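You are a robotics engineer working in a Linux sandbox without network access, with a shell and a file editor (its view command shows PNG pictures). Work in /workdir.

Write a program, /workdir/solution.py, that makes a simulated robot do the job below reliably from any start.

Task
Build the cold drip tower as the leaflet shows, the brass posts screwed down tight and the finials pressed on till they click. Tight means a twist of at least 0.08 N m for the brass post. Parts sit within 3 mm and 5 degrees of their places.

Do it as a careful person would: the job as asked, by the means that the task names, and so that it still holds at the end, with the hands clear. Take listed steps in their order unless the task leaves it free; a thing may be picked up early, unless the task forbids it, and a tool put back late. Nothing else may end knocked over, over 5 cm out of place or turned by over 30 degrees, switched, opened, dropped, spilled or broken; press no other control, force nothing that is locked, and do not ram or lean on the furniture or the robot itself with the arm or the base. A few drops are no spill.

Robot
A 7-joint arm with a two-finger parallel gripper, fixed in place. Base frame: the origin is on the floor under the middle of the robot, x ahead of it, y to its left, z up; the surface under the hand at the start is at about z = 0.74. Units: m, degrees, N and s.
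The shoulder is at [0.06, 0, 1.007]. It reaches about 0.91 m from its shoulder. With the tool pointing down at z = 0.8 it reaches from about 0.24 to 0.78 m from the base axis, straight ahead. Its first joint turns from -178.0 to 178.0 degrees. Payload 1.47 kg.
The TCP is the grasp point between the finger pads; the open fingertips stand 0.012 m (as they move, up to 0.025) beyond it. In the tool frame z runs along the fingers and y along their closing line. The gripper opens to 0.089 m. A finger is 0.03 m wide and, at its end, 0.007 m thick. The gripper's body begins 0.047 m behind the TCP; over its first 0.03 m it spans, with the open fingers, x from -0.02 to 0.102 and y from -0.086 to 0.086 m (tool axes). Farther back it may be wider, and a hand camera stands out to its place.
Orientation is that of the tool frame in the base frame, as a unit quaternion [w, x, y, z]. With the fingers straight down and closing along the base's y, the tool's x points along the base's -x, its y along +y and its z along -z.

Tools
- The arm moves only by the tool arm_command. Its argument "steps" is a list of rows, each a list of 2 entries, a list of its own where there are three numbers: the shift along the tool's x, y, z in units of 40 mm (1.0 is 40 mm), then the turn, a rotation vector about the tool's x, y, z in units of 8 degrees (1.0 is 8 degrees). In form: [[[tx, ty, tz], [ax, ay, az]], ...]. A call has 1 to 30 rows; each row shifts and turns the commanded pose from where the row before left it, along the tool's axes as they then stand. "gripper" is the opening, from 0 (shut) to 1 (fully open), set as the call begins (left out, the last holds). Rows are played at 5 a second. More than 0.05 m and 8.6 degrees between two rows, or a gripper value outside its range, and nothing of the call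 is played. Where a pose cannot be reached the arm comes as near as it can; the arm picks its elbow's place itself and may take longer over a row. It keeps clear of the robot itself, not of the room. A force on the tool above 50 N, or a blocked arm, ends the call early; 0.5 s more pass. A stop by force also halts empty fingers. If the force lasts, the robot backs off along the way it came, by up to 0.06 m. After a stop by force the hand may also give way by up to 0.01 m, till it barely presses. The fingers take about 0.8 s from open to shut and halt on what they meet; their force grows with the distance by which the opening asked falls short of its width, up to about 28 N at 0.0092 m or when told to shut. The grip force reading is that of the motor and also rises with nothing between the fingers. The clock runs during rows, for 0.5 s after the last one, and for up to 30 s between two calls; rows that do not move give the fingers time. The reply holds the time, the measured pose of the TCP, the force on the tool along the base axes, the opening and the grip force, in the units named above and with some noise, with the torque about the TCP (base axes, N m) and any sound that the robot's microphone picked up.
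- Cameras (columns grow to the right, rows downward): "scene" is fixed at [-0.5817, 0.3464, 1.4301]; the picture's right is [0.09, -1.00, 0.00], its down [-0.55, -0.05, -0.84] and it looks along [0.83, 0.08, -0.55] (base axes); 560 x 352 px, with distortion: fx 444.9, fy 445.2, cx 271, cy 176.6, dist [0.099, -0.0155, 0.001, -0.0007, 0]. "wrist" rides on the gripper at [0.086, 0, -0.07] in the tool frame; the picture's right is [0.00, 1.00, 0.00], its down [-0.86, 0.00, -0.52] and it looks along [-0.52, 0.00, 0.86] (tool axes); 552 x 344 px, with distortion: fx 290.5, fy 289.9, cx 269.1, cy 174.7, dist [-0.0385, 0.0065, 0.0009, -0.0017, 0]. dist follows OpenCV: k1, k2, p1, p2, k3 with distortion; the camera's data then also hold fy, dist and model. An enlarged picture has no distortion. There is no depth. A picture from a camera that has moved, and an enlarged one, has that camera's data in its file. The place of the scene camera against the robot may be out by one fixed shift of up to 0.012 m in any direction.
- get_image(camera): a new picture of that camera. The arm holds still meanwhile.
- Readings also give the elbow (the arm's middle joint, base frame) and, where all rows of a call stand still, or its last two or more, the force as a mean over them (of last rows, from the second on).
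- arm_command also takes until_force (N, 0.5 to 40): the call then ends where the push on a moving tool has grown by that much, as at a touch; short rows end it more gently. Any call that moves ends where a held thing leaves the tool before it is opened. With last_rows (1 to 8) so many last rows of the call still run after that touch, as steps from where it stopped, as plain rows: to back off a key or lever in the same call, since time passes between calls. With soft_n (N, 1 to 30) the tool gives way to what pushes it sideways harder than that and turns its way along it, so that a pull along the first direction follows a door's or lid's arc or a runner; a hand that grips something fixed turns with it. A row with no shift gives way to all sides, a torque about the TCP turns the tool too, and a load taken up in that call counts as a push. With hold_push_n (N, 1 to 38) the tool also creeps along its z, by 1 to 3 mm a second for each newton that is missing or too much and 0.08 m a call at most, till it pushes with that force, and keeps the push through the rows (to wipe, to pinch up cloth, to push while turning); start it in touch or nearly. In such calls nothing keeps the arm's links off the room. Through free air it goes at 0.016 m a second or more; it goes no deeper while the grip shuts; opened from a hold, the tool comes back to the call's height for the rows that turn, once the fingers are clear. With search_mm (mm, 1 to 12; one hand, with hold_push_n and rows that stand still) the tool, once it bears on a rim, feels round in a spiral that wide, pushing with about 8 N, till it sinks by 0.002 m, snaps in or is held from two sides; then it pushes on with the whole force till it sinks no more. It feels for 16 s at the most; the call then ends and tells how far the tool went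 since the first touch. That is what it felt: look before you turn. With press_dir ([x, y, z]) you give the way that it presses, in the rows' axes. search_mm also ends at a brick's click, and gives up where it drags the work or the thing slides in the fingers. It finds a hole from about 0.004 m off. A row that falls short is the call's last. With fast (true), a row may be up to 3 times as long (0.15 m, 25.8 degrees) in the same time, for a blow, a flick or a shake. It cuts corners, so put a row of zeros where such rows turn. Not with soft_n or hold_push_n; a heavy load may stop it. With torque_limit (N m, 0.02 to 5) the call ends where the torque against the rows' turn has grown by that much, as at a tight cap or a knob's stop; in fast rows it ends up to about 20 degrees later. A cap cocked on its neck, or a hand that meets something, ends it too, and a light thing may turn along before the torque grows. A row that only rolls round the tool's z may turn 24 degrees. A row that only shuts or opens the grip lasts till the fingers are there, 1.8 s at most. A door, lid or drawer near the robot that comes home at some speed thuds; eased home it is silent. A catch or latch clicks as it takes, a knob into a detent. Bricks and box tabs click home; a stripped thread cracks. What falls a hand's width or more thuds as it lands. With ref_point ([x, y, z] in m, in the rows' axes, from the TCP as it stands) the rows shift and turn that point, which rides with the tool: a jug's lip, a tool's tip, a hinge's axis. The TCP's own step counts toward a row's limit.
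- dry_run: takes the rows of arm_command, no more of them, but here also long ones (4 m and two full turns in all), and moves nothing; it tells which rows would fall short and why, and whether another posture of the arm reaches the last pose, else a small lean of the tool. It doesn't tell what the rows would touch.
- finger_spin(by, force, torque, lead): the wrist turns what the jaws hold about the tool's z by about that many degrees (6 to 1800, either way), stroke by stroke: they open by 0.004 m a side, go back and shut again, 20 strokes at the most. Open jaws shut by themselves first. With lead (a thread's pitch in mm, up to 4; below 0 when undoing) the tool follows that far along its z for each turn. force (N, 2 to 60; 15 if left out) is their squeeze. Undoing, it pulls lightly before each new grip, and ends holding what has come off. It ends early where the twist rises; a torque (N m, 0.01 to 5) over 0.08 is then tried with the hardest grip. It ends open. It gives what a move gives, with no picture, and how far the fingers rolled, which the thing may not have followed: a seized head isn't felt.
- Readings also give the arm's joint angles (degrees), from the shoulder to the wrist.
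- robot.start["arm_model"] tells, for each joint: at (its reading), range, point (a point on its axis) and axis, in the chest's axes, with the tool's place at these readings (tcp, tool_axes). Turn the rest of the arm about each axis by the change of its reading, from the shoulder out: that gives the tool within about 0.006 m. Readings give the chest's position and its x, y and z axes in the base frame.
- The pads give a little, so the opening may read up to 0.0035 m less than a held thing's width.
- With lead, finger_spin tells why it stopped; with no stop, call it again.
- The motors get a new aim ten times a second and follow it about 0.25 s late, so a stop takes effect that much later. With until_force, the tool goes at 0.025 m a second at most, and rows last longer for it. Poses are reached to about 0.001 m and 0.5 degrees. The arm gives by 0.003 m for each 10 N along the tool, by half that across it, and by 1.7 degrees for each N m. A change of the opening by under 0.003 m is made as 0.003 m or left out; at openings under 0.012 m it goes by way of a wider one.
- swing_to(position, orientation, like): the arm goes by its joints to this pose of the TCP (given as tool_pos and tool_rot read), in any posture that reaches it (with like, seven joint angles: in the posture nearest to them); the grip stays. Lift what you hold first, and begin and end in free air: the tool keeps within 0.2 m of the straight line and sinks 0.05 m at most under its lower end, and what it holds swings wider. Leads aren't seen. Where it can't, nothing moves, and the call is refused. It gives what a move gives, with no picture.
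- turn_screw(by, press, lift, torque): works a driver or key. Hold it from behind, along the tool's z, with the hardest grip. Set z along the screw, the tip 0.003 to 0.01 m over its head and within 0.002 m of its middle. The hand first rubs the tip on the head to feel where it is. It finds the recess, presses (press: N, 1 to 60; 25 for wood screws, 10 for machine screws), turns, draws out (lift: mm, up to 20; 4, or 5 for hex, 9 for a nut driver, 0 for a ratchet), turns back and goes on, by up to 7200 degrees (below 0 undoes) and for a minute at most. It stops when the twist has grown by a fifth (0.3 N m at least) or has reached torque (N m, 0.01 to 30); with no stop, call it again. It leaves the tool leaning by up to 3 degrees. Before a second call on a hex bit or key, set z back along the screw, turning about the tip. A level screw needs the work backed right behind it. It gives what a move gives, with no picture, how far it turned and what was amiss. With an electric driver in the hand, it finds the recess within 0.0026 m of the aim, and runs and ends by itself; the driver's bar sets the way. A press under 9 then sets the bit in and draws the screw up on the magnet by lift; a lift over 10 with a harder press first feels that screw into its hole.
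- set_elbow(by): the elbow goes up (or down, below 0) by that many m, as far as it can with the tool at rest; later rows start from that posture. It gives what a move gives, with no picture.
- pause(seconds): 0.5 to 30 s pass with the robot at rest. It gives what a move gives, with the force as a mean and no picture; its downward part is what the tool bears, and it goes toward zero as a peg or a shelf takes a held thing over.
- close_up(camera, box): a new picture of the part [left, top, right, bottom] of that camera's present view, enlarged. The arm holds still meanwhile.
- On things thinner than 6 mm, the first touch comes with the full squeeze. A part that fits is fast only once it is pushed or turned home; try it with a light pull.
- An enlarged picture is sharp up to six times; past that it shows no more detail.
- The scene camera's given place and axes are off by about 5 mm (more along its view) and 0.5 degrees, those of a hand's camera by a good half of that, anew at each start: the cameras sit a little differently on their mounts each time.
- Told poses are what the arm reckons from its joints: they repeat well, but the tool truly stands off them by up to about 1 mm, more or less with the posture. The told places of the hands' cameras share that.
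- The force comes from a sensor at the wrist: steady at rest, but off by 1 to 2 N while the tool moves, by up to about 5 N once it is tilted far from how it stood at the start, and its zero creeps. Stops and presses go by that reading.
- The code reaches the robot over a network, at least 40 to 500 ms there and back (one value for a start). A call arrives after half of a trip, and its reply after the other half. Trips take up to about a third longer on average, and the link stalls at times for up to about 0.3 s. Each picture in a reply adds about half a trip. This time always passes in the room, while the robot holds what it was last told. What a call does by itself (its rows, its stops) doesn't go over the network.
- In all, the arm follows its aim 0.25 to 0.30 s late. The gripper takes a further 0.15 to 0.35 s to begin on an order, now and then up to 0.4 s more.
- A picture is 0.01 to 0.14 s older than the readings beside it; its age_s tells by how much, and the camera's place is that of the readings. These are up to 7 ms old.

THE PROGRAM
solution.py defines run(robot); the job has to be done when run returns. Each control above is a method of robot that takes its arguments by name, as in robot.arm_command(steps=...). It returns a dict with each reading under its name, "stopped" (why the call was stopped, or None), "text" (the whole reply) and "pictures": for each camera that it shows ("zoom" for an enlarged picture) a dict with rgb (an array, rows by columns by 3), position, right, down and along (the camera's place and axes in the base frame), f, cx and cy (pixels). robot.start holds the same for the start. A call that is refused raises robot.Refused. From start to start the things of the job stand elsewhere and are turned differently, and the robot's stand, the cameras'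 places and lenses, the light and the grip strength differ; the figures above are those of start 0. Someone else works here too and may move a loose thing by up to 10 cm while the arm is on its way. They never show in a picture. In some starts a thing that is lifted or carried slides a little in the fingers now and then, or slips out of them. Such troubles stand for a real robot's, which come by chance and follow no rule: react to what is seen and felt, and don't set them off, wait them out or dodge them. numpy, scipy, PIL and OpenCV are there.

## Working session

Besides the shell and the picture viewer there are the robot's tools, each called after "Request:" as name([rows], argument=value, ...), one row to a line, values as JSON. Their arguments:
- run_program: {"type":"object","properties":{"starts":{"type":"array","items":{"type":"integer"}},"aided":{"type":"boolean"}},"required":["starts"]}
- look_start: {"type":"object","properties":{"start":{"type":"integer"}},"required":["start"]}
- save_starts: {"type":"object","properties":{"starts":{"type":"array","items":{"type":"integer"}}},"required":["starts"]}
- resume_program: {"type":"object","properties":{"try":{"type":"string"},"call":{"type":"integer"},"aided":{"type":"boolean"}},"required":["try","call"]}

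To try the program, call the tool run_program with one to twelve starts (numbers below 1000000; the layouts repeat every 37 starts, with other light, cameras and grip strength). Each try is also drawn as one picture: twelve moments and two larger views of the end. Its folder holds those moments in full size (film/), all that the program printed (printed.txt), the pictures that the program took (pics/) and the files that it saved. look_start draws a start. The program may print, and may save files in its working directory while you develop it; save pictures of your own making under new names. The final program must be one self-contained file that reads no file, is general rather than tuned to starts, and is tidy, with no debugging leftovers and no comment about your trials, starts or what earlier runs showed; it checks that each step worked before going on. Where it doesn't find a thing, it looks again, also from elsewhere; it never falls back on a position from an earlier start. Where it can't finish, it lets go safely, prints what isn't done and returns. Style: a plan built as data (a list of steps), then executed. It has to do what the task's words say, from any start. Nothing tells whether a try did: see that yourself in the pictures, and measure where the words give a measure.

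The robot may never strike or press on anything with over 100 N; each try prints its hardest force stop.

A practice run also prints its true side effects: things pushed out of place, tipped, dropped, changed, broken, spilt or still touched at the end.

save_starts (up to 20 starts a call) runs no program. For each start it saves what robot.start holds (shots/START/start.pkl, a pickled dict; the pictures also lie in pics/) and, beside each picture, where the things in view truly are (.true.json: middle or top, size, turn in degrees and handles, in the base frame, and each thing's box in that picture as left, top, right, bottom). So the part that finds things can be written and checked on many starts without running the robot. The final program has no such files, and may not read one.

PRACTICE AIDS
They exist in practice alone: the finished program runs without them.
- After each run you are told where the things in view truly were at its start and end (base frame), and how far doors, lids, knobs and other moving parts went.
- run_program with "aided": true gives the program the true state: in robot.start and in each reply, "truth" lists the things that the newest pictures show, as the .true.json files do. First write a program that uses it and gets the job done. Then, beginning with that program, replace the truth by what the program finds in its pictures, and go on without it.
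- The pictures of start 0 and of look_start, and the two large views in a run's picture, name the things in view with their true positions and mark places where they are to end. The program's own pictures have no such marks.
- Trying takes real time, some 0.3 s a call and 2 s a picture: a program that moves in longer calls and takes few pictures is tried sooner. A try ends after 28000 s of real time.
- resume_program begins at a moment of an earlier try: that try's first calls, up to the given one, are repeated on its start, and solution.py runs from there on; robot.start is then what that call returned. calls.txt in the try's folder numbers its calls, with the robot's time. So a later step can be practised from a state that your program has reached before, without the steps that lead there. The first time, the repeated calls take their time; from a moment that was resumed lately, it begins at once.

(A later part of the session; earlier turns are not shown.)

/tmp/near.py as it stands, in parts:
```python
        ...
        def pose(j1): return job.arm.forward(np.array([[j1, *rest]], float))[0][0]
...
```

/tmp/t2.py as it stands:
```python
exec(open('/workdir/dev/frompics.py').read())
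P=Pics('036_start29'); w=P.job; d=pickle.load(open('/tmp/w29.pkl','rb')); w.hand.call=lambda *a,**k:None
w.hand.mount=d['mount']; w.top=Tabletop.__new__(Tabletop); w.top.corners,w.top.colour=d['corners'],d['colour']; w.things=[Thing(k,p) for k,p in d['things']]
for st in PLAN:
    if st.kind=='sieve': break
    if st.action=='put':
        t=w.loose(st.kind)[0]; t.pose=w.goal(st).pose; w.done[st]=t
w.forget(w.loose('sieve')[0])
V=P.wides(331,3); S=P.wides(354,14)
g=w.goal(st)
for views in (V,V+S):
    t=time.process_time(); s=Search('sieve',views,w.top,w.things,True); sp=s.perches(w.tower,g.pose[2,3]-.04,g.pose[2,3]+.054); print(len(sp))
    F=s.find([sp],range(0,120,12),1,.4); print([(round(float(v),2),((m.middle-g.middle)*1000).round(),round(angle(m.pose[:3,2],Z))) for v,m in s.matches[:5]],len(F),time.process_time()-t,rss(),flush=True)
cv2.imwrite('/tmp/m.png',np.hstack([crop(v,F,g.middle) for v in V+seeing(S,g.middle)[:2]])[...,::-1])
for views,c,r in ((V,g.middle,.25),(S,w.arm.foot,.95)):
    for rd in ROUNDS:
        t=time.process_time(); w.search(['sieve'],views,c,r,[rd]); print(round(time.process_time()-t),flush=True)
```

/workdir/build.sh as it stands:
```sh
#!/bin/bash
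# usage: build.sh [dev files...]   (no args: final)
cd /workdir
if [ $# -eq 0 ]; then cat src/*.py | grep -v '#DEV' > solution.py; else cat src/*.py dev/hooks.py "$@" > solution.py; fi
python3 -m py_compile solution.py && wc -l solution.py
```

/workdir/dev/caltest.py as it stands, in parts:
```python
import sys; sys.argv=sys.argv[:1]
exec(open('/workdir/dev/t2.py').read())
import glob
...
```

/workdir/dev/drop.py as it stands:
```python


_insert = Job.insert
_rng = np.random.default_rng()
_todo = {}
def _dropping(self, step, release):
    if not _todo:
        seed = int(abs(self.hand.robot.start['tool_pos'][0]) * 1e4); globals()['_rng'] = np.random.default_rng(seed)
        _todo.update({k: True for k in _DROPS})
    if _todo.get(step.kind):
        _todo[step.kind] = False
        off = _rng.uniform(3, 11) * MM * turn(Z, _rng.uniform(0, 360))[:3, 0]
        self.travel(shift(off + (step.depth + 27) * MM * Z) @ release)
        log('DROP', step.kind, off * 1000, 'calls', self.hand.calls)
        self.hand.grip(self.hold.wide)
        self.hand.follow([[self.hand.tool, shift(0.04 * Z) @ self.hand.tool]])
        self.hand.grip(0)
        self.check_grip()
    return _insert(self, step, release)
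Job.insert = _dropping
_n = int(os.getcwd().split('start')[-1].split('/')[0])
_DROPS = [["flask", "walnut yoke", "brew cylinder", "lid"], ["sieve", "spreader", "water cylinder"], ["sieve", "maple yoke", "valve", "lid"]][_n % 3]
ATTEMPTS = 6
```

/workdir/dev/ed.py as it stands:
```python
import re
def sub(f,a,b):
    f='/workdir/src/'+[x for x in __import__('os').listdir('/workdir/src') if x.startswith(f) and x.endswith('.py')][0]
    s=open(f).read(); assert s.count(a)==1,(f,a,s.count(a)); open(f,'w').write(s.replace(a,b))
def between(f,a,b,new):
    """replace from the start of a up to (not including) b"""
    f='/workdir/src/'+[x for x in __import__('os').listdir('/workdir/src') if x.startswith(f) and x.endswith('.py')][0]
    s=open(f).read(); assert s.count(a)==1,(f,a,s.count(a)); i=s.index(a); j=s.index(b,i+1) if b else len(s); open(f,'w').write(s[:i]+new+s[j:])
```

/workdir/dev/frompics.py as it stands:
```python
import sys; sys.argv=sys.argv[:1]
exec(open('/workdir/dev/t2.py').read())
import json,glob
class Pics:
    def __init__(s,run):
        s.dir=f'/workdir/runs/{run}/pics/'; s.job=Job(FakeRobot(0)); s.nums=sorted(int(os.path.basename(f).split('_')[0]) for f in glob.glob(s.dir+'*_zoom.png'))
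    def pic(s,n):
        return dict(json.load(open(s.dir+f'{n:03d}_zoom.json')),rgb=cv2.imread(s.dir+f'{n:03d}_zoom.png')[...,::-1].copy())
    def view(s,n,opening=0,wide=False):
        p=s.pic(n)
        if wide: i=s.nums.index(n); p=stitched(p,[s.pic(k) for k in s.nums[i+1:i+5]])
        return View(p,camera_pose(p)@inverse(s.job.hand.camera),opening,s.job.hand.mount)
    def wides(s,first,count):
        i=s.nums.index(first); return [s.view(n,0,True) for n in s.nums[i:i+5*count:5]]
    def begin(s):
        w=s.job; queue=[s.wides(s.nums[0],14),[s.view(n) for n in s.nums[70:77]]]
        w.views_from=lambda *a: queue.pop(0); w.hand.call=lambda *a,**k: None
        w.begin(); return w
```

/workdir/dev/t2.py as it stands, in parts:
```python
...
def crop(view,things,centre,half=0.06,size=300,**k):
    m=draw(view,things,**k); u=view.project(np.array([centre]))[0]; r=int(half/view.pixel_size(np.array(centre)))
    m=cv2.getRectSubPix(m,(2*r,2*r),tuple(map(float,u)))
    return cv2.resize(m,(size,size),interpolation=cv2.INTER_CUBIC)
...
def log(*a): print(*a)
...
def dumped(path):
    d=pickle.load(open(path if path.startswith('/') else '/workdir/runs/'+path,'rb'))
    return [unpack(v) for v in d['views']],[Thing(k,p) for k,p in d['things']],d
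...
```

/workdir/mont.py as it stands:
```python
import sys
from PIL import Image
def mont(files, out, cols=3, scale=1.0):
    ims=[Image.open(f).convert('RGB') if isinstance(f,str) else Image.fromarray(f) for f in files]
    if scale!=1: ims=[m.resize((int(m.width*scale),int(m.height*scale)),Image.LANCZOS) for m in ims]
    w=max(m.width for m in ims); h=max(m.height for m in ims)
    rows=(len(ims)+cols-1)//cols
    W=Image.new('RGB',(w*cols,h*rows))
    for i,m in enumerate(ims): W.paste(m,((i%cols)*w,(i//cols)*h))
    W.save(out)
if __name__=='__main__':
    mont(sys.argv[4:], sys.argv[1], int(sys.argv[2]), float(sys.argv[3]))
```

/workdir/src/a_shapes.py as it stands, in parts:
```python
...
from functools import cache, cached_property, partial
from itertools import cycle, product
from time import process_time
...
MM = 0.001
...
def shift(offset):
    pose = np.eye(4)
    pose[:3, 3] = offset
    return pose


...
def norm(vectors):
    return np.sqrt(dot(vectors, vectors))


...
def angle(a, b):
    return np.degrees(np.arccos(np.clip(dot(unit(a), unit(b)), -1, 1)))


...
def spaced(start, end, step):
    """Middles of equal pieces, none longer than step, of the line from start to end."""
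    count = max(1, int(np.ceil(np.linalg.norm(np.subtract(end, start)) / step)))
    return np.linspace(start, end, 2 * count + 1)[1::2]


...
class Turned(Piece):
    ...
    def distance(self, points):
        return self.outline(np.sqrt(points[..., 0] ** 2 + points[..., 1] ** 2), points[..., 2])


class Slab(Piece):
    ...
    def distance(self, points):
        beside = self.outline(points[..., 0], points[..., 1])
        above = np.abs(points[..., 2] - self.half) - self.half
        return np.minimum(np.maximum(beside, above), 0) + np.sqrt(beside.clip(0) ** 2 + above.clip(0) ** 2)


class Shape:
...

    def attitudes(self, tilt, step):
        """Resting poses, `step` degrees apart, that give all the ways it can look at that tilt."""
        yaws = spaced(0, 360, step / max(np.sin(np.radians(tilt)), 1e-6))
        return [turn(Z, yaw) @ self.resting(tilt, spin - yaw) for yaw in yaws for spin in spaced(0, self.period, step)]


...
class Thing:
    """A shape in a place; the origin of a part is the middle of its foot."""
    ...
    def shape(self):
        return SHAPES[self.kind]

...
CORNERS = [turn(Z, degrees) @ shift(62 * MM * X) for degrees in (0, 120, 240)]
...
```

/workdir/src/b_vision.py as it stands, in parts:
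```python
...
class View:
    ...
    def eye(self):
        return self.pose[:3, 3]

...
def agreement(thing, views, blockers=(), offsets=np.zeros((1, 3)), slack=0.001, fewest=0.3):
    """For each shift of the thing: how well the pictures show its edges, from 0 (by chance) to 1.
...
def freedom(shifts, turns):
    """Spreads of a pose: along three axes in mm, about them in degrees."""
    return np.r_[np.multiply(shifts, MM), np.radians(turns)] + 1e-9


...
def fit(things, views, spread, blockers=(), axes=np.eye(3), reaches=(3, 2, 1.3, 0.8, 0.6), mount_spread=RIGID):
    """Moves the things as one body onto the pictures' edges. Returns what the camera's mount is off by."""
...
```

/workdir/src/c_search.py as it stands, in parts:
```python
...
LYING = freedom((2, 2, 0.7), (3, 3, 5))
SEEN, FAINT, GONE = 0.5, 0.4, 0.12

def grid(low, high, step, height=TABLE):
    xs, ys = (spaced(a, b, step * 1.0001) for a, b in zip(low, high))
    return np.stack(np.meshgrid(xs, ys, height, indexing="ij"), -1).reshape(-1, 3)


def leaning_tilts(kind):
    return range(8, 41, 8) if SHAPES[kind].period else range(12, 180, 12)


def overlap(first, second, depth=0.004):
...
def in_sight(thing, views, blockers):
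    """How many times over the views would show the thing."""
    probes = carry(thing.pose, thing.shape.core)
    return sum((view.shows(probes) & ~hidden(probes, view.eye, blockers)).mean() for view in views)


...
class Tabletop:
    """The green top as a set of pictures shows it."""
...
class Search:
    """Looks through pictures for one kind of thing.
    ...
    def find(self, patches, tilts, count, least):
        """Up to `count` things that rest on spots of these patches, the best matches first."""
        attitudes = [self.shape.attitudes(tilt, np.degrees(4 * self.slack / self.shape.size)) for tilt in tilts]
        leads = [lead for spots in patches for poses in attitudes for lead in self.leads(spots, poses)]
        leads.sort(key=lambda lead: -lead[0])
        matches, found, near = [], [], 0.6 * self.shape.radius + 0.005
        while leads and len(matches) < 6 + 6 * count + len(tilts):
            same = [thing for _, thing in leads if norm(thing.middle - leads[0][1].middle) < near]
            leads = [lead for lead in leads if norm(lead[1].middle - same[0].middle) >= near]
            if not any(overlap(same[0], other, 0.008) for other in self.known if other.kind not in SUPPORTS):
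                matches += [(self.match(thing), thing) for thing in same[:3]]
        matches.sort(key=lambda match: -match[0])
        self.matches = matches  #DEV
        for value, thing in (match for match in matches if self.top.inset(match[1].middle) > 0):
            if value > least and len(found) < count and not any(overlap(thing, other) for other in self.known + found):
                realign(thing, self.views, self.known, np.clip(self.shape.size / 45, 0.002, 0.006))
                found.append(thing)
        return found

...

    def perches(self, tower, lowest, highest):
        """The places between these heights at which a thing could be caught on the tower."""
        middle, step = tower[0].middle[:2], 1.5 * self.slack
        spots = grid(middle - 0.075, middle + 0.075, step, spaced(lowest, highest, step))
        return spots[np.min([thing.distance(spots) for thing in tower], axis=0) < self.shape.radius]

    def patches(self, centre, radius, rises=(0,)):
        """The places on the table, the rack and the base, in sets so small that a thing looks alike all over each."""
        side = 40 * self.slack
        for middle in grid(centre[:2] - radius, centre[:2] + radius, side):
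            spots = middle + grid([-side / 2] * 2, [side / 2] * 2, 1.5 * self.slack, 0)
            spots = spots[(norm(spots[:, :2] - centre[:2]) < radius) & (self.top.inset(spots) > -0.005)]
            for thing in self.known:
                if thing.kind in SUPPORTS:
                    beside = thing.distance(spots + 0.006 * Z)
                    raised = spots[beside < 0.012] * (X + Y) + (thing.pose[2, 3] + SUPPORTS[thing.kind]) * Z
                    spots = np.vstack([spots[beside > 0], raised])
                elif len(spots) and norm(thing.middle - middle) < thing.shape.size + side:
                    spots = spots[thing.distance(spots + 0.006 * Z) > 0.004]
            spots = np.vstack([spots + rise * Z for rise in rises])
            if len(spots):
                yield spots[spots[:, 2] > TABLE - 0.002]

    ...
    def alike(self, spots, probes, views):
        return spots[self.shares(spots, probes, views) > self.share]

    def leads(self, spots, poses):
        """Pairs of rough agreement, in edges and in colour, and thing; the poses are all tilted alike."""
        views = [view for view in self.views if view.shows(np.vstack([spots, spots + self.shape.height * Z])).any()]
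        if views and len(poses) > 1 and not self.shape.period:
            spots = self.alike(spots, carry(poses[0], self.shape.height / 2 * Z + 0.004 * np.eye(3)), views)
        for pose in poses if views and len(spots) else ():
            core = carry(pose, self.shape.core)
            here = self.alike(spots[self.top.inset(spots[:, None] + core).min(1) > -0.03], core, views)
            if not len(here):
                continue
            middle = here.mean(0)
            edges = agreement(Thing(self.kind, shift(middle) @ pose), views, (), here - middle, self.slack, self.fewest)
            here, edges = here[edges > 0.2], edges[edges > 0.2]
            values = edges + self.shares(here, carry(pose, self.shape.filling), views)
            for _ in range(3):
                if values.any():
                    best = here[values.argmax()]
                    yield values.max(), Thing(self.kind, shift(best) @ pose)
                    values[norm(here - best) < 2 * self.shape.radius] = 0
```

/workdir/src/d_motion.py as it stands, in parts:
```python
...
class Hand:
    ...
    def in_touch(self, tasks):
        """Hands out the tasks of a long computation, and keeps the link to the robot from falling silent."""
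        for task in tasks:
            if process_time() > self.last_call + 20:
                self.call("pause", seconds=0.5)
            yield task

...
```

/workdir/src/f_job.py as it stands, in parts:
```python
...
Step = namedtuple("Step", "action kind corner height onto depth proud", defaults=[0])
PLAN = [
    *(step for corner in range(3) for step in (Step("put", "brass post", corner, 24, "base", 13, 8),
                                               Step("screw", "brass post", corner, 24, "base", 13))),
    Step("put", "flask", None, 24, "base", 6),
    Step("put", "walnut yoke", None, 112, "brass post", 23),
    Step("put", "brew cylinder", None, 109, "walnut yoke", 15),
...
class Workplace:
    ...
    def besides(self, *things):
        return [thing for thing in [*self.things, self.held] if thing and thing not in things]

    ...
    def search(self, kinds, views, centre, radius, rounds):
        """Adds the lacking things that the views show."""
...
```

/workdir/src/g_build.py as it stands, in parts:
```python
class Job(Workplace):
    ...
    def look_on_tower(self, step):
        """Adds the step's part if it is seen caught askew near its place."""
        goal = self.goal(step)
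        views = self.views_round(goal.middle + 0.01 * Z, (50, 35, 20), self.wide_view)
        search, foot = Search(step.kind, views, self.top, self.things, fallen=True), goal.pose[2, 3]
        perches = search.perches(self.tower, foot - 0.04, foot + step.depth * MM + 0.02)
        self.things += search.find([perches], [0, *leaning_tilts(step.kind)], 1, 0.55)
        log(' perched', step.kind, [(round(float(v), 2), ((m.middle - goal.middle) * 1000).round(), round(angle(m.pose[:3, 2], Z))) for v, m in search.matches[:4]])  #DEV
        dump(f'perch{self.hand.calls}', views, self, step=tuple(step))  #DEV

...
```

```bash
cd /workdir && cp -r src /tmp/src_bak8 && cat > /tmp/e.py <<'E'
exec(open('/workdir/dev/ed.py').read())
sub('a','''    def attitudes(self, tilt, step):''','''    @cache
    def attitudes(self, tilt, step):''')
sub('c','''        attitudes = [self.shape.attitudes(tilt, np.degrees(4 * self.slack / self.shape.size)) for tilt in tilts]
        leads = [lead for spots in patches for poses in attitudes for lead in self.leads(spots, poses)]
        leads.sort(key=lambda lead: -lead[0])
        matches, found, near = [], [], 0.6 * self.shape.radius + 0.005
        while leads and len(matches) < 6 + 6 * count + len(tilts):
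            same = [thing for _, thing in leads if norm(thing.middle - leads[0][1].middle) < near]
            leads = [lead for lead in leads if norm(lead[1].middle - same[0].middle) >= near]
''','''        leads, matches, found, near = self.ranked(patches, tilts), [], [], 0.6 * self.shape.radius + 0.005
        while leads and len(matches) < 6 + 6 * count + len(tilts):
            same = [thing for thing in leads if norm(thing.middle - leads[0].middle) < near]
            leads = [thing for thing in leads if norm(thing.middle - same[0].middle) >= near]
''')
between('c','''    def perches(self, tower, lowest, highest):''','''    def patches(''','''    def perched(self, tower, heights, tilts):
        """The thing as it is caught on the tower, with its lowest point between two heights; or None."""
        middle, step, others = tower[0].middle[:2], 1.5 * self.slack, self.known + tower
        spots = grid(middle - 0.075, middle + 0.075, step, spaced(*heights, step))
        spots = spots[np.min([thing.distance(spots) for thing in tower], axis=0) < self.shape.radius]
        leads = (lead for lead in self.ranked([spots], tilts) if not any(overlap(lead, part, 0.006) for part in tower))
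        values = {None: CLEAR}
        for thing in islice(leads, 40):
            fit([thing], self.views, ASKEW, others, reaches=np.geomspace(1.5 * self.slack / MM, 0.8, 8))
            if not any(overlap(thing, other) for other in others):
                value = agreement(thing, self.views, others, fewest=self.fewest)[0]
                values[thing] = value - 0.0005 * angle(thing.pose[:3, 2], Z)
        self.matches = sorted(((v, t) for t, v in values.items() if t), key=lambda m: -m[0])  #DEV
        return max(values, key=values.get)

''')
sub('c','''    def leads(self, spots, poses):
        """Pairs of rough agreement, in edges and in colour, and thing; the poses are all tilted alike."""
''','''    def ranked(self, patches, tilts):
        """Things that might rest on the patches at these tilts, the likeliest first."""
        leads = [lead for spots in patches for tilt in tilts for lead in self.leads(spots, tilt)]
        return [thing for _, thing in sorted(leads, key=lambda lead: -lead[0])]

    def leads(self, spots, tilt):
        """Pairs of rough agreement, in edges and in colour, and thing."""
        poses = self.shape.attitudes(tilt, np.degrees(4 * self.slack / self.shape.size))
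''')
sub('c','''SEEN, FAINT, GONE = 0.5, 0.4, 0.12''','''ASKEW = freedom((3, 3, 3), (8, 8, 8))
CLEAR, SEEN, FAINT, GONE = 0.62, 0.5, 0.4, 0.12''')
sub('a','from itertools import cycle, product','from itertools import cycle, islice, product')
between('g','''        search, foot = Search(step.kind''','''        log(' perched\'''','''        search = Search(step.kind, views, self.top, self.besides(self.held, *self.tower), fallen=True)
        heights, tilts = goal.pose[2, 3] + np.array([-40, step.depth + 20]) * MM, [0, *leaning_tilts(step.kind)]
        if part := search.perched(self.tower, heights, self.hand.in_touch(tilts)):
            self.things.append(part)
''')
E
python3 /tmp/e.py && cat > /tmp/p4.py <<'E'
import sys; ARG=sys.argv[1:]; sys.argv=sys.argv[:1]
exec(open('/workdir/dev/t2.py').read())
import glob
def test(p,st=None):
    V,K0,d=dumped(p)
    done={Step(*s):K0[i] for s,i in d['done']}
    st=st or (Step(*d['step']) if 'step' in d else next(s for s in PLAN if s not in done))
    base=[t for t in K0 if t.kind=='base'][0]
    tower=[base]+list(dict.fromkeys(done.values()))
    K=[t for t in K0 if t.kind!=st.kind and t not in tower]
    goal=Thing(st.kind,base.pose@(np.eye(4) if st.corner is None else CORNERS[st.corner])@shift(st.height*MM*Z))
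    if len(V)>3 or in_sight(goal,V,[])<2 or st.action!='put': return
    top=Tabletop.__new__(Tabletop); top.corners,top.colour=d['corners'],d['colour']
    t0=time.time()
    s=Search(st.kind,V,top,K,fallen=True)
    r=s.perched(tower,goal.pose[2,3]+np.array([-40,st.depth+20])*MM,[0,*leaning_tilts(st.kind)])
    print(p,st.kind,'had',[(((t.middle-goal.middle)*1000).round().astype(int).tolist(),round(angle(t.pose[:3,2],Z))) for t in K0 if t.kind==st.kind and t not in tower and norm(t.middle-goal.middle)<0.15],round(time.time()-t0),'s',bool(r),[(round(float(v),2),((t.middle-goal.middle)*1000).round().astype(int).tolist(),round(angle(t.pose[:3,2],Z))) for v,t in s.matches[:3]],flush=True)
for p in ARG: test(p.replace('runs/',''))
E
python3 /tmp/p4.py 037_start83/perch468.pkl 037_start85/perch432.pkl 037_start86/perch606.pkl 037_start88/perch375.pkl; ls runs/03[0-7]*/again*.pkl | wc -l
```

```text
037_start83/perch468.pkl maple yoke had [([-8, -3, 22], 0)] 33 s True [(0.79, [-8, -3, 23], 0), (0.78, [-8, -3, 23], 0), (0.77, [-8, -2, 23], 1)]
037_start85/perch432.pkl spreader had [([-3, 4, 9], 0)] 32 s True [(0.9, [-2, 4, 6], 21), (0.89, [-2, 4, 6], 23), (0.8, [-1, 5, 7], 25)]
037_start86/perch606.pkl maple yoke had [] 24 s True [(0.81, [-4, 0, 23], 0), (0.81, [-4, 0, 23], 0), (0.81, [-4, 0, 23], 0)]
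037_start88/perch375.pkl spreader had [([-1, -7, 14], 170)] 27 s True [(0.91, [-1, -3, 5], 13), (0.91, [-1, -3, 5], 14), (0.91, [-1, -3, 5], 14)]
45
```

```bash
cd /workdir && L=($(ls runs/0[23][0-9]*/again*.pkl | grep -v 037_)); echo ${#L[@]}; n=$((${#L[@]}/2)); (timeout 560 python3 /tmp/p4.py ${L[@]:0:$n} > /tmp/o1.txt 2>&1 &) ; timeout 560 python3 /tmp/p4.py ${L[@]:$n} > /tmp/o2.txt 2>&1; sleep 5; cat /tmp/o1.txt /tmp/o2.txt | cut -c1-220
```

```text
102
020_start5/again429.pkl finial had [] 7 s True [(0.78, [-63, -3, -22], 45), (0.74, [-65, -2, -23], 48)]
020_start5/again456.pkl finial had [] 5 s False [(0.35, [-64, 42, -1], 25), (0.35, [-64, 42, -1], 34), (0.33, [-69, 43, -1], 54)]
020_start5/again582.pkl finial had [] 16 s False [(0.38, [89, 35, 18], 71), (0.37, [89, 36, 17], 14), (0.37, [89, 37, 19], 63)]
020_start5/again614.pkl finial had [] 13 s False [(0.56, [94, 67, -13], 38), (0.51, [93, 69, -14], 19), (0.37, [92, 40, 14], 9)]
020_start5/again645.pkl finial had [] 13 s False [(0.5, [93, 69, -14], 19), (0.42, [89, 34, 19], 31), (0.39, [89, 35, 21], 63)]
020_start5/again675.pkl finial had [] 15 s False [(0.54, [94, 67, -13], 47), (0.41, [92, 70, -13], 19), (0.4, [89, 34, 19], 31)]
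020_start5/again705.pkl finial had [] 17 s False [(0.51, [94, 65, -12], 57), (0.37, [90, 38, 16], 14), (0.37, [89, 38, 16], 25)]
020_start5/again734.pkl finial had [] 17 s False [(0.43, [92, 39, 14], 2), (0.4, [89, 35, 20], 61), (0.37, [89, 34, 19], 74)]
020_start5/again766.pkl finial had [] 15 s False [(0.45, [93, 70, -13], 18), (0.39, [89, 35, 19], 61), (0.38, [89, 35, 20], 65)]
020_start5/again795.pkl finial had [] 13 s False [(0.52, [94, 67, -13], 49), (0.49, [94, 66, -12], 56), (0.46, [93, 70, -14], 18)]
020_start5/again826.pkl finial had [] 14 s False [(0.41, [89, 34, 19], 31), (0.39, [89, 35, 19], 61), (0.39, [89, 37, 18], 63)]
020_start9/again261.pkl flask had [] 24 s False [(0.33, [-24, -32, 19], 121), (0.31, [-18, -30, 22], 50), (0.28, [-7, -24, 12], 119)]
023_start39/again214.pkl brass post had [([-3, 1, 0], 0)] 21 s True [(0.77, [-3, 1, 2], 1), (0.63, [-2, 1, 20], 2), (0.51, [-4, -2, 12], 9)]
026_start76/again206.pkl brass post had [([0, 0, 0], 0)] 21 s True [(0.73, [0, 0, 0], 1), (0.69, [0, 0, 20], 0), (0.54, [1, 1, 18], 7)]
026_start80/again385.pkl black post had [] 66 s False [(0.16, [-98, -73, 4], 10), (0.13, [-96, -71, 9], 10), (0.08, [-103, -67, 2], 24)]
028_start23/again553.pkl finial had [] 10 s False [(0.52, [26, 103, -16], 102), (0.51, [23, 103, -12], 50), (0.49, [29, 99, -17], 51)]
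028_start24/again173.pkl brass post had [([50, 46, -59], 106)] 10 s False [(0.3, [23, 19, -48], 71), (0.27, [22, 19, -51], 82), (0.26, [23, 20, -46], 62)]
028_start24/again215.pkl brass post had [([57, 52, -61], 105), ([114, -30, -70], 89)] 9 s False [(0.2, [22, 19, -48], 70), (0.2, [20, 19, -44], 62), (0.19, [29, 12, -32], 46)]
028_start24/again257.pkl brass post had [([114, -31, -70], 90), ([57, 71, -70], 90), ([117, -1, -71], 91)] 7 s False [(0.17, [-62, -63, -36], 84), (0.17, [-68, -61, -42], 85), (0.17, [-21, -27, -42], 84)]
033_start60/again492.pkl finial had [] 19 s False [(0.53, [-106, -65, -14], 20), (0.52, [-101, -61, -11], 64), (0.5, [-101, -61, -10], 78)]
033_start82/again467.pkl finial had [] 16 s False [(0.51, [48, -64, -40], 75), (0.5, [47, -68, -41], 106), (0.5, [50, -65, -37], 122)]
033_start82/again790.pkl lid had [] 22 s False [(0.28, [45, 32, 7], 162), (0.25, [48, 21, 13], 75), (0.24, [48, 27, 11], 148)]
```

```bash
cd /workdir && cat > /tmp/p1.py <<'E'
import sys; sys.argv=sys.argv[:1]
exec(open('/workdir/dev/t2.py').read())
ims=[]
for p in ['020_start5/again429.pkl','020_start5/again614.pkl']:
    V,K,d=dumped(p)
    base=[t for t in K if t.kind=='base'][0]
    for v in V: ims.append(crop(v,[],base.pose[:3,3]+0.235*Z,0.09,400))
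m=np.vstack([np.hstack(ims[i:i+3]) for i in range(0,len(ims)//3*3,3)])
cv2.imwrite('/tmp/m.png',m[...,::-1])
E
python3 /tmp/p1.py
```

```text
(no output)
```

View /tmp/m.png

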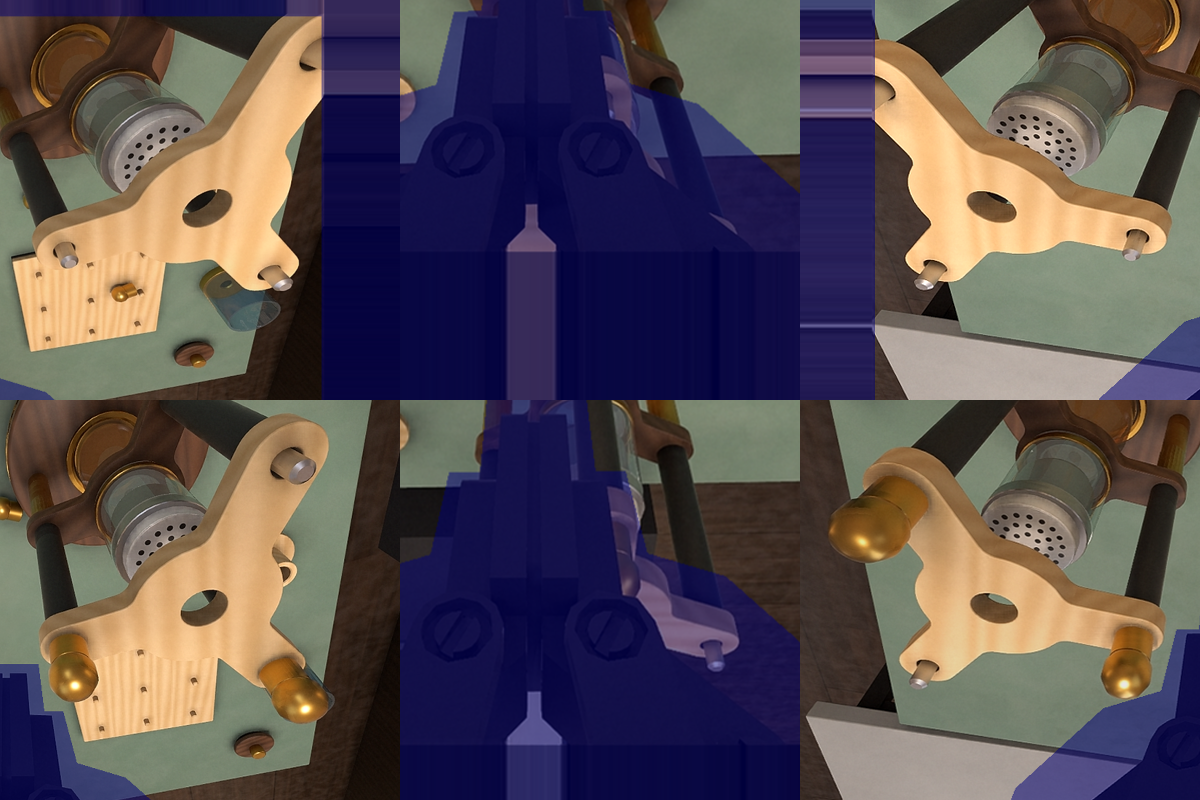

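```bash
cd /workdir && cat > /tmp/e.py <<'E'
exec(open('/workdir/dev/ed.py').read())
sub('c','''            if not any(overlap(thing, other) for other in others):
                value =''','''            if in_sight(thing, self.views, tower) > 1 and not any(overlap(thing, other, 0.003) for other in others):
                value =''')
E
python3 /tmp/e.py; sed -i 's/round(angle(t.pose\[:3,2\],Z))) for v,t in s.matches/round(angle(t.pose[:3,2],Z)),round(in_sight(t,s.views,tower),1),round(1000*min(min(t.distance(o.skin).min(),o.distance(t.skin).min()) for o in tower),1)) for v,t in s.matches/' /tmp/p4.py
(python3 /tmp/p4.py 020_start5/again429.pkl 020_start5/again614.pkl 033_start60/again492.pkl 033_start82/again467.pkl 023_start39/again214.pkl 037_start85/perch349.pkl > /tmp/o1.txt &); python3 /tmp/p4.py 037_start83/perch468.pkl 037_start85/perch432.pkl 037_start86/perch606.pkl 037_start88/perch375.pkl 037_start87/perch328.pkl; sleep 45; cat /tmp/o1.txt
```

```text
037_start83/perch468.pkl maple yoke had [([-8, -3, 22], 0)] 42 s True [(0.79, [-8, -3, 23], 0, np.float64(3.0), np.float64(-0.2)), (0.78, [-8, -3, 23], 0, np.float64(3.0), np.float64(-0.8)), (0.77, [-8, -2, 23], 1, np.float64(3.0), np.float64(-0.5))]
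037_start85/perch432.pkl spreader had [([-3, 4, 9], 0)] 49 s True [(0.9, [-2, 4, 6], 21, np.float64(2.6), np.float32(-1.2)), (0.89, [-2, 4, 6], 23, np.float64(2.6), np.float32(-1.3)), (0.8, [-1, 5, 7], 25, np.float64(2.7), np.float32(-2.0))]
037_start86/perch606.pkl maple yoke had [] 37 s True [(0.81, [-4, 0, 23], 0, np.float64(3.0), np.float32(-0.3)), (0.81, [-4, 0, 23], 0, np.float64(3.0), np.float32(-0.3)), (0.81, [-4, 0, 23], 0, np.float64(3.0), np.float32(-0.3))]
037_start88/perch375.pkl spreader had [([-1, -7, 14], 170)] 41 s True [(0.91, [-1, -3, 5], 13, np.float64(3.0), np.float32(-0.5)), (0.91, [-1, -3, 5], 14, np.float64(3.0), np.float32(-0.8)), (0.91, [-1, -3, 5], 14, np.float64(3.0), np.float32(-1.0))]
037_start87/perch328.pkl walnut yoke had [([-5, 6, 22], 0)] 44 s True [(0.77, [-5, 6, 23], 0, np.float64(3.0), np.float64(-0.5)), (0.68, [-6, 7, 22], 3, np.float64(3.0), np.float64(-2.9)), (0.68, [-6, 7, 25], 3, np.float64(3.0), np.float64(-1.1))]
020_start5/again429.pkl finial had [] 10 s False []
020_start5/again614.pkl finial had [] 20 s False [(0.37, [89, 38, 15], 12, np.float64(1.2), np.float32(-1.2)), (0.36, [89, 35, 19], 22, np.float64(1.1), np.float32(-2.8)), (0.35, [89, 36, 19], 6, np.float64(1.1), np.float32(0.0))]
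033_start60/again492.pkl finial had [] 29 s False []
033_start82/again467.pkl finial had [] 28 s False []
023_start39/again214.pkl brass post had [([-3, 1, 0], 0)] 25 s True [(0.77, [-3, 1, 2], 1, np.float64(3.0), np.float32(-2.8)), (0.63, [-2, 1, 20], 2, np.float64(2.7), np.float32(6.5)), (0.51, [-4, -2, 12], 9, np.float64(2.9), np.float32(-1.7))]
037_start85/perch349.pkl sieve had [([3, -2, 22], 33)] 107 s True [(0.77, [3, -2, 22], 32, np.float64(2.8), np.float32(-1.7)), (0.76, [3, -2, 21], 31, np.float64(2.8), np.float32(-0.8)), (0.69, [4, -3, 21], 28, np.float64(2.8), np.float32(-1.5))]
023_start39/again280.pkl brass post had [([-2, 0, 0], 0)] 20 s True [(0.79, [-1, 1, 2], 1), (0.65, [-2, 1, 18], 2), (0.55, [-3, 2, 11], 10)]
023_start39/again313.pkl brass post had [([-2, 0, 0], 0)] 26 s True [(0.77, [-1, 1, 2], 1), (0.63, [-1, 1, 18], 2), (0.48, [-3, -2, 12], 9)]
023_start39/again349.pkl brass post had [([-2, 1, 0], 0)] 25 s True [(0.8, [-1, 1, 2], 1), (0.65, [-1, 1, 18], 1), (0.51, [-2, 2, 9], 10)]
023_start40/again185.pkl brass post had [([-4, -9, 0], 0)] 21 s False [(0.58, [-3, -8, 1], 1), (0.49, [1, -6, 20], 1), (0.46, [-7, -3, 11], 10)]
023_start40/again236.pkl brass post had [([-48, -25, -43], 96)] 41 s False [(0.45, [-49, -29, -36], 85), (0.42, [-51, -30, -36], 97), (0.38, [-49, -30, -33], 84)]
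023_start40/again282.pkl brass post had [([-47, -24, -42], 97)] 24 s False [(0.43, [-43, -23, -39], 83), (0.42, [-40, -26, -42], 85), (0.42, [-42, -19, -35], 74)]
023_start40/again339.pkl brass post had [([2, -12, 0], 0), ([-39, -32, -42], 84)] 34 s False [(0.58, [4, -10, 2], 1), (0.5, [0, -6, 3], 11), (0.47, [1, -4, 18], 10)]
023_start40/again381.pkl brass post had [([9, -5, 0], 0), ([-13, -46, -47], 91)] 37 s False [(0.58, [7, -7, 1], 1), (0.54, [-13, -42, -47], 88), (0.47, [-13, -43, -46], 97)]
023_start40/again434.pkl brass post had [([-14, -45, -47], 92), ([0, 2, 0], 0)] 28 s False [(0.53, [4, -2, 0], 3), (0.46, [0, -3, 11], 12), (0.42, [-6, 8, 14], 0)]
```

```bash
cd /workdir && pkill -f p4.py; sed -i 's/^_DROPS = .*/_DROPS = [["walnut yoke", "brew cylinder", "lid"], ["spreader", "valve", "water cylinder"], ["maple yoke", "valve", "water cylinder", "lid"]][_n % 3]/' dev/drop.py && ./build.sh dev/drop.py
```

```text
2108 solution.py
```

Request:
run_program(starts=[89,90,91,92,93,94], aided=true)

```text
start 89: the program ran to its end; ended at 4284 s after 1399 calls; force stops 0; side effects: none; picture: runs/038_start89/film.png
truly, at the start (base frame, m): black post middle [0.307, 0.63, 0.816], turned -48.0 degrees; black post middle [0.355, 0.579, 0.816], turned -48.0 degrees; black post middle [0.402, 0.527, 0.816], turned -48.0 degrees; walnut yoke middle [0.689, 0.143, 0.746], turned -98.0 degrees; maple yoke middle [0.813, -0.051, 0.746], turned 45.0 degrees; amber flask middle [0.653, -0.03, 0.776], turned -162.0 degrees; brew cylinder middle [0.328, 0.114, 0.774], turned -36.0 degrees; steel sieve middle [0.719, -0.125, 0.761], turned 42.0 degrees; china spreader middle [0.486, 0.0, 0.748], turned 133.0 degrees; drip valve middle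 [0.304, 0.188, 0.764], turned 131.0 degrees; water cylinder middle [0.362, 0.362, 0.774], turned 170.0 degrees; walnut lid middle [0.133, 0.454, 0.754], turned -40.0 degrees; brass post middle [0.259, 0.586, 0.807], turned -48.0 degrees; brass finial middle [0.218, 0.199, 0.75], turned -99.0 degrees; brass post middle [0.307, 0.535, 0.807], turned -48.0 degrees; brass finial middle [0.179, 0.642, 0.75], turned -119.0 degrees
truly, at the end (base frame, m): black post middle [0.504, 0.306, 0.928], turned -43.0 degrees; black post middle [0.476, 0.202, 0.928], turned -89.0 degrees; black post middle [0.399, 0.278, 0.928], turned -72.0 degrees; walnut yoke middle [0.471, 0.273, 0.858], turned -45.0 degrees; maple yoke middle [0.471, 0.273, 0.975], turned -45.0 degrees; amber flask middle [0.459, 0.262, 0.8], turned -110.0 degrees; brew cylinder middle [0.459, 0.262, 0.884], turned -25.0 degrees; steel sieve middle [0.459, 0.262, 0.906], turned 85.0 degrees; china spreader middle [0.459, 0.261, 0.928], turned 171.0 degrees; drip valve middle [0.461, 0.261, 0.976], turned -156.0 degrees; water cylinder middle [0.459, 0.017, 0.769], turned 140.0 degrees; walnut lid middle [0.133, 0.454, 0.754], turned -40.0 degrees; brass post middle [0.4, 0.278, 0.82], turned -77.0 degrees; brass finial middle [0.504, 0.306, 0.996], turned -168.0 degrees; brass post middle [0.503, 0.306, 0.82], turned -81.0 degrees; brass finial middle [0.399, 0.278, 0.996], turned 120.0 degrees
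Trying to put the maple yoke: the maple yoke slipped out of the fingers.
Trying to put the finial at corner 2: the finial needs another hold.
Trying to put the finial at corner 2: the finial didn't go home.
Trying to put the valve: the valve slipped out of the fingers.
Trying to put the valve: the valve isn't seen where it was.
Trying to put the water cylinder: the water cylinder slipped out of the fingers.
Trying to put the water cylinder: no water cylinder is found.
Trying to put the water cylinder: the water cylinder isn't seen where it was.
Trying to put the water cylinder: no water cylinder is found.
Trying to put the water cylinder: no water cylinder is found.
Trying to put the water cylinder: no water cylinder is found.
Not done: put the water cylinder; put the lid.

start 90: the program ran to its end; ended at 1881 s after 791 calls; force stops 0; side effects: none; picture: runs/038_start90/film.png
truly, at the start (base frame, m): black post middle [0.58, 0.373, 0.816], turned -92.0 degrees; black post middle [0.578, 0.303, 0.816], turned -92.0 degrees; black post middle [0.576, 0.233, 0.816], turned -92.0 degrees; walnut yoke middle [0.541, -0.196, 0.746], turned 175.0 degrees; maple yoke middle [0.601, -0.441, 0.746], turned -77.0 degrees; amber flask middle [0.32, -0.04, 0.776], turned 166.0 degrees; brew cylinder middle [0.409, -0.32, 0.774], turned -71.0 degrees; steel sieve middle [0.315, -0.416, 0.761], turned 72.0 degrees; china spreader middle [0.303, -0.177, 0.748], turned 121.0 degrees; drip valve middle [0.628, 0.127, 0.764], turned 129.0 degrees; water cylinder middle [0.314, 0.075, 0.774], turned -168.0 degrees; walnut lid middle [0.309, 0.334, 0.754], turned 160.0 degrees; brass post middle [0.515, 0.375, 0.807], turned -92.0 degrees; brass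 post middle [0.513, 0.305, 0.807], turned -92.0 degrees; brass finial middle [0.443, 0.467, 0.75], turned 90.0 degrees; brass post middle [0.511, 0.235, 0.807], turned -92.0 degrees
truly, at the end (base frame, m): black post middle [0.429, -0.044, 0.928], turned -136.0 degrees; black post middle [0.522, 0.01, 0.928], turned -63.0 degrees; black post middle [0.429, 0.064, 0.928], turned -107.0 degrees; walnut yoke middle [0.452, -0.003, 0.858], turned 150.0 degrees; maple yoke middle [0.476, 0.01, 0.975], turned -90.0 degrees; amber flask middle [0.46, 0.01, 0.8], turned -165.0 degrees; brew cylinder middle [0.461, 0.011, 0.884], turned 1.0 degrees; steel sieve middle [0.461, 0.01, 0.906], turned 142.0 degrees; china spreader middle [0.46, 0.01, 0.928], turned -170.0 degrees; drip valve middle [0.46, 0.01, 0.976], turned 117.0 degrees; water cylinder middle [0.461, 0.01, 1.024], turned 165.0 degrees; walnut lid middle [0.46, 0.01, 1.066], turned 91.0 degrees; brass post middle [0.429, 0.064, 0.82], turned -114.0 degrees; brass finial middle [0.522, 0.01, 0.996], turned 41.0 degrees; brass post middle [0.429, -0.044, 0.82], turned -127.0 degrees; brass finial middle [0.429, 0.064, 0.996], turned 136.0 degrees
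Trying to put the walnut yoke: the walnut yoke slipped out of the fingers.
Trying to put the brew cylinder: the brew cylinder slipped out of the fingers.
Trying to put the black post at corner 1: the black post slipped out of the fingers.
Trying to put the finial at corner 1: the finial isn't seen in its place.
Trying to put the lid: the lid slipped out of the fingers.
Trying to put the lid: the lid isn't seen where it was.
Trying to put the lid: the lid isn't seen where it was.
The tower is built.

start 91: the program ran to its end; ended at 5620 s after 1531 calls; force stops 0; side effects: none; picture: runs/038_start91/film.png
truly, at the start (base frame, m): black post middle [0.275, 0.582, 0.816], turned -38.0 degrees; black post middle [0.33, 0.539, 0.816], turned -38.0 degrees; black post middle [0.385, 0.496, 0.816], turned -38.0 degrees; walnut yoke middle [0.679, 0.204, 0.746], turned -115.0 degrees; maple yoke middle [0.828, 0.069, 0.746], turned 31.0 degrees; amber flask middle [0.611, -0.004, 0.776], turned -173.0 degrees; brew cylinder middle [0.423, 0.074, 0.774], turned -79.0 degrees; steel sieve middle [0.606, -0.12, 0.761], turned 140.0 degrees; china spreader middle [0.45, -0.014, 0.748], turned -57.0 degrees; drip valve middle [0.314, 0.177, 0.764], turned 140.0 degrees; water cylinder middle [0.121, 0.365, 0.774], turned 67.0 degrees; walnut lid middle [0.103, 0.562, 0.754], turned -108.0 degrees; brass post middle [0.235, 0.531, 0.807], turned -38.0 degrees; brass finial middle [0.372, 0.61, 0.75], turned -58.0 degrees; brass post middle [0.29, 0.488, 0.807], turned -38.0 degrees; brass finial middle [0.277, 0.22, 0.75], turned -167.0 degrees
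truly, at the end (base frame, m): black post middle [0.476, 0.202, 0.928], turned -78.0 degrees; black post middle [0.503, 0.306, 0.928], turned -66.0 degrees; black post middle [0.4, 0.278, 0.928], turned -62.0 degrees; walnut yoke middle [0.464, 0.247, 0.858], turned -165.0 degrees; maple yoke middle [0.445, 0.267, 0.975], turned 75.0 degrees; amber flask middle [0.459, 0.261, 0.8], turned -131.0 degrees; brew cylinder middle [0.46, 0.262, 0.884], turned -55.0 degrees; steel sieve middle [0.459, 0.263, 0.906], turned -167.0 degrees; china spreader middle [0.458, 0.263, 0.928], turned -20.0 degrees; drip valve middle [0.459, 0.262, 0.976], turned 111.0 degrees; water cylinder middle [0.298, 0.247, 0.769], turned 85.0 degrees; walnut lid middle [0.103, 0.562, 0.754], turned -108.0 degrees; brass post middle [0.504, 0.305, 0.82], turned -70.0 degrees; brass finial middle [0.503, 0.306, 0.996], turned 1.0 degrees; brass post middle [0.476, 0.202, 0.82], turned -75.0 degrees; brass finial middle [0.4, 0.278, 0.996], turned 110.0 degrees
Trying to put the spreader: the spreader slipped out of the fingers.
Trying to put the valve: the valve slipped out of the fingers.
Trying to put the valve: the valve isn't seen where it was.
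Trying to put the water cylinder: the water cylinder slipped out of the fingers.
Trying to put the water cylinder: no water cylinder is found.
Trying to put the water cylinder: no water cylinder is found.
Trying to put the water cylinder: no water cylinder is found.
Trying to put the water cylinder: no water cylinder is found.
Trying to put the water cylinder: no water cylinder is found.
Not done: put the water cylinder; put the lid.

start 92: the program ran to its end; ended at 2285 s after 856 calls; force stops 0; side effects: none; picture: runs/038_start92/film.png
truly, at the start (base frame, m): black post middle [0.572, 0.238, 0.816], turned -95.0 degrees; black post middle [0.566, 0.168, 0.816], turned -95.0 degrees; black post middle [0.56, 0.099, 0.816], turned -95.0 degrees; walnut yoke middle [0.566, -0.347, 0.746], turned -74.0 degrees; maple yoke middle [0.568, -0.521, 0.746], turned -78.0 degrees; amber flask middle [0.603, -0.156, 0.776], turned 75.0 degrees; brew cylinder middle [0.314, -0.203, 0.774], turned 169.0 degrees; steel sieve middle [0.333, -0.304, 0.761], turned -148.0 degrees; china spreader middle [0.405, -0.585, 0.748], turned 176.0 degrees; drip valve middle [0.352, 0.27, 0.764], turned -138.0 degrees; water cylinder middle [0.442, 0.346, 0.774], turned -159.0 degrees; walnut lid middle [0.318, 0.16, 0.754], turned -47.0 degrees; brass post middle [0.507, 0.243, 0.807], turned -95.0 degrees; brass finial middle [0.348, 0.326, 0.75], turned -176.0 degrees; brass post middle [0.501, 0.174, 0.807], turned -95.0 degrees; brass finial middle [0.611, 0.149, 0.75], turned 134.0 degrees
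truly, at the end (base frame, m): black post middle [0.429, -0.086, 0.928], turned -125.0 degrees; black post middle [0.429, -0.194, 0.928], turned -148.0 degrees; black post middle [0.522, -0.14, 0.928], turned -121.0 degrees; walnut yoke middle [0.476, -0.141, 0.858], turned -90.0 degrees; maple yoke middle [0.452, -0.153, 0.975], turned 150.0 degrees; amber flask middle [0.459, -0.139, 0.8], turned 99.0 degrees; brew cylinder middle [0.461, -0.141, 0.884], turned -172.0 degrees; steel sieve middle [0.46, -0.14, 0.906], turned -121.0 degrees; china spreader middle [0.46, -0.14, 0.928], turned -144.0 degrees; drip valve middle [0.459, -0.14, 0.976], turned 172.0 degrees; water cylinder middle [0.459, -0.14, 1.024], turned 128.0 degrees; walnut lid middle [0.461, -0.14, 1.066], turned -98.0 degrees; brass post middle [0.522, -0.14, 0.82], turned -138.0 degrees; brass finial middle [0.522, -0.14, 0.996], turned 56.0 degrees; brass post middle [0.429, -0.086, 0.82], turned -120.0 degrees; brass finial middle [0.429, -0.194, 0.996], turned -75.0 degrees
Trying to put the maple yoke: the maple yoke slipped out of the fingers.
Trying to put the finial at corner 1: the finial slipped out of the fingers.
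Trying to put the valve: the valve slipped out of the fingers.
Trying to put the water cylinder: the water cylinder slipped out of the fingers.
Trying to put the water cylinder: the water cylinder slid through the fingers.
Trying to put the water cylinder: the water cylinder slipped out of the fingers.
Trying to put the lid: the lid slipped out of the fingers.
The tower is built.

start 93: the program ran to its end; ended at 2930 s after 1005 calls; force stops 0; side effects: none; picture: runs/038_start93/film.png
truly, at the start (base frame, m): black post middle [0.528, 0.349, 0.816], turned -96.0 degrees; black post middle [0.521, 0.279, 0.816], turned -96.0 degrees; black post middle [0.514, 0.209, 0.816], turned -96.0 degrees; walnut yoke middle [0.445, -0.197, 0.746], turned 49.0 degrees; maple yoke middle [0.644, -0.383, 0.746], turned 93.0 degrees; amber flask middle [0.309, -0.156, 0.776], turned -81.0 degrees; brew cylinder middle [0.301, -0.292, 0.774], turned -134.0 degrees; steel sieve middle [0.419, -0.422, 0.761], turned 63.0 degrees; china spreader middle [0.381, -0.51, 0.748], turned -69.0 degrees; drip valve middle [0.25, 0.084, 0.764], turned 39.0 degrees; water cylinder middle [0.254, 0.292, 0.774], turned 130.0 degrees; walnut lid middle [0.359, 0.475, 0.754], turned -2.0 degrees; brass post middle [0.463, 0.355, 0.807], turned -96.0 degrees; brass finial middle [0.269, 0.479, 0.75], turned -12.0 degrees; brass post middle [0.456, 0.285, 0.807], turned -96.0 degrees; brass finial middle [0.431, 0.438, 0.75], turned -153.0 degrees
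truly, at the end (base frame, m): black post middle [0.379, 0.063, 0.928], turned -121.0 degrees; black post middle [0.379, -0.044, 0.928], turned -142.0 degrees; black post middle [0.472, 0.01, 0.928], turned -122.0 degrees; walnut yoke middle [0.402, -0.004, 0.858], turned 150.0 degrees; maple yoke middle [0.403, -0.004, 0.975], turned 150.0 degrees; amber flask middle [0.41, 0.01, 0.8], turned -54.0 degrees; brew cylinder middle [0.41, 0.009, 0.884], turned -88.0 degrees; steel sieve middle [0.41, 0.01, 0.906], turned 98.0 degrees; china spreader middle [0.409, 0.01, 0.928], turned -8.0 degrees; drip valve middle [0.41, 0.01, 0.976], turned 8.0 degrees; water cylinder middle [0.41, 0.01, 1.024], turned 72.0 degrees; walnut lid middle [0.41, 0.01, 1.066], turned -60.0 degrees; brass post middle [0.379, -0.044, 0.82], turned -123.0 degrees; brass finial middle [0.472, 0.01, 0.996], turned 85.0 degrees; brass post middle [0.472, 0.01, 0.82], turned -124.0 degrees; brass finial middle [0.379, -0.044, 0.996], turned -86.0 degrees
Trying to put the walnut yoke: the walnut yoke slipped out of the fingers.
Trying to put the brew cylinder: the fingers met something on their way.
Trying to put the brew cylinder: the brew cylinder slipped out of the fingers.
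Trying to put the sieve: the sieve slipped out of the fingers.
Trying to put the maple yoke: the maple yoke slipped out of the fingers.
Trying to put the lid: the lid slipped out of the fingers.
Trying to put the lid: the lid isn't seen where it was.
The tower is built.

start 94: the program ran to its end; ended at 3895 s after 1247 calls; force stops 0; side effects: none; picture: runs/038_start94/film.png
truly, at the start (base frame, m): black post middle [0.22, 0.643, 0.816], turned -37.0 degrees; black post middle [0.276, 0.601, 0.816], turned -37.0 degrees; black post middle [0.332, 0.559, 0.816], turned -37.0 degrees; walnut yoke middle [0.6, 0.19, 0.746], turned -34.0 degrees; maple yoke middle [0.857, 0.192, 0.746], turned 10.0 degrees; amber flask middle [0.71, 0.025, 0.776], turned 131.0 degrees; brew cylinder middle [0.544, 0.046, 0.774], turned 105.0 degrees; steel sieve middle [0.582, -0.114, 0.761], turned -46.0 degrees; china spreader middle [0.706, -0.142, 0.748], turned -134.0 degrees; drip valve middle [0.312, 0.377, 0.764], turned -69.0 degrees; water cylinder middle [0.475, 0.118, 0.774], turned -149.0 degrees; walnut lid middle [0.276, 0.215, 0.754], turned 156.0 degrees; brass post middle [0.181, 0.591, 0.807], turned -37.0 degrees; brass finial middle [0.048, 0.389, 0.75], turned 179.0 degrees; brass post middle [0.237, 0.549, 0.807], turned -37.0 degrees; brass finial middle [0.377, 0.53, 0.75], turned -94.0 degrees
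truly, at the end (base frame, m): black post middle [0.44, 0.238, 0.928], turned -81.0 degrees; black post middle [0.468, 0.341, 0.928], turned -166.0 degrees; black post middle [0.364, 0.314, 0.928], turned -51.0 degrees; walnut yoke middle [0.435, 0.308, 0.858], turned -45.0 degrees; maple yoke middle [0.436, 0.308, 0.975], turned -45.0 degrees; amber flask middle [0.424, 0.297, 0.8], turned 178.0 degrees; brew cylinder middle [0.424, 0.297, 0.884], turned 140.0 degrees; steel sieve middle [0.425, 0.296, 0.906], turned 1.0 degrees; china spreader middle [0.425, 0.296, 0.928], turned -87.0 degrees; drip valve middle [0.425, 0.298, 0.976], turned -131.0 degrees; water cylinder middle [0.425, 0.298, 1.024], turned -88.0 degrees; walnut lid middle [0.424, 0.298, 1.066], turned 108.0 degrees; brass post middle [0.439, 0.237, 0.82], turned -80.0 degrees; brass finial middle [0.468, 0.341, 0.996], turned 120.0 degrees; brass post middle [0.364, 0.314, 0.82], turned -52.0 degrees; brass finial middle [0.44, 0.238, 0.996], turned 30.0 degrees
Trying to put the spreader: the spreader slipped out of the fingers.
Trying to put the spreader: the spreader isn't seen where it was.
Trying to put the spreader: the spreader isn't seen where it was.
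Trying to put the black post at corner 1: the black post slipped out of the fingers.
Trying to put the valve: the valve isn't seen where it was.
Trying to put the valve: the valve slipped out of the fingers.
Trying to put the valve: the valve slipped out of the fingers.
Trying to put the water cylinder: the water cylinder slipped out of the fingers.
Trying to put the water cylinder: no water cylinder is found.
Trying to put the water cylinder: no water cylinder is found.
The tower is built.
```

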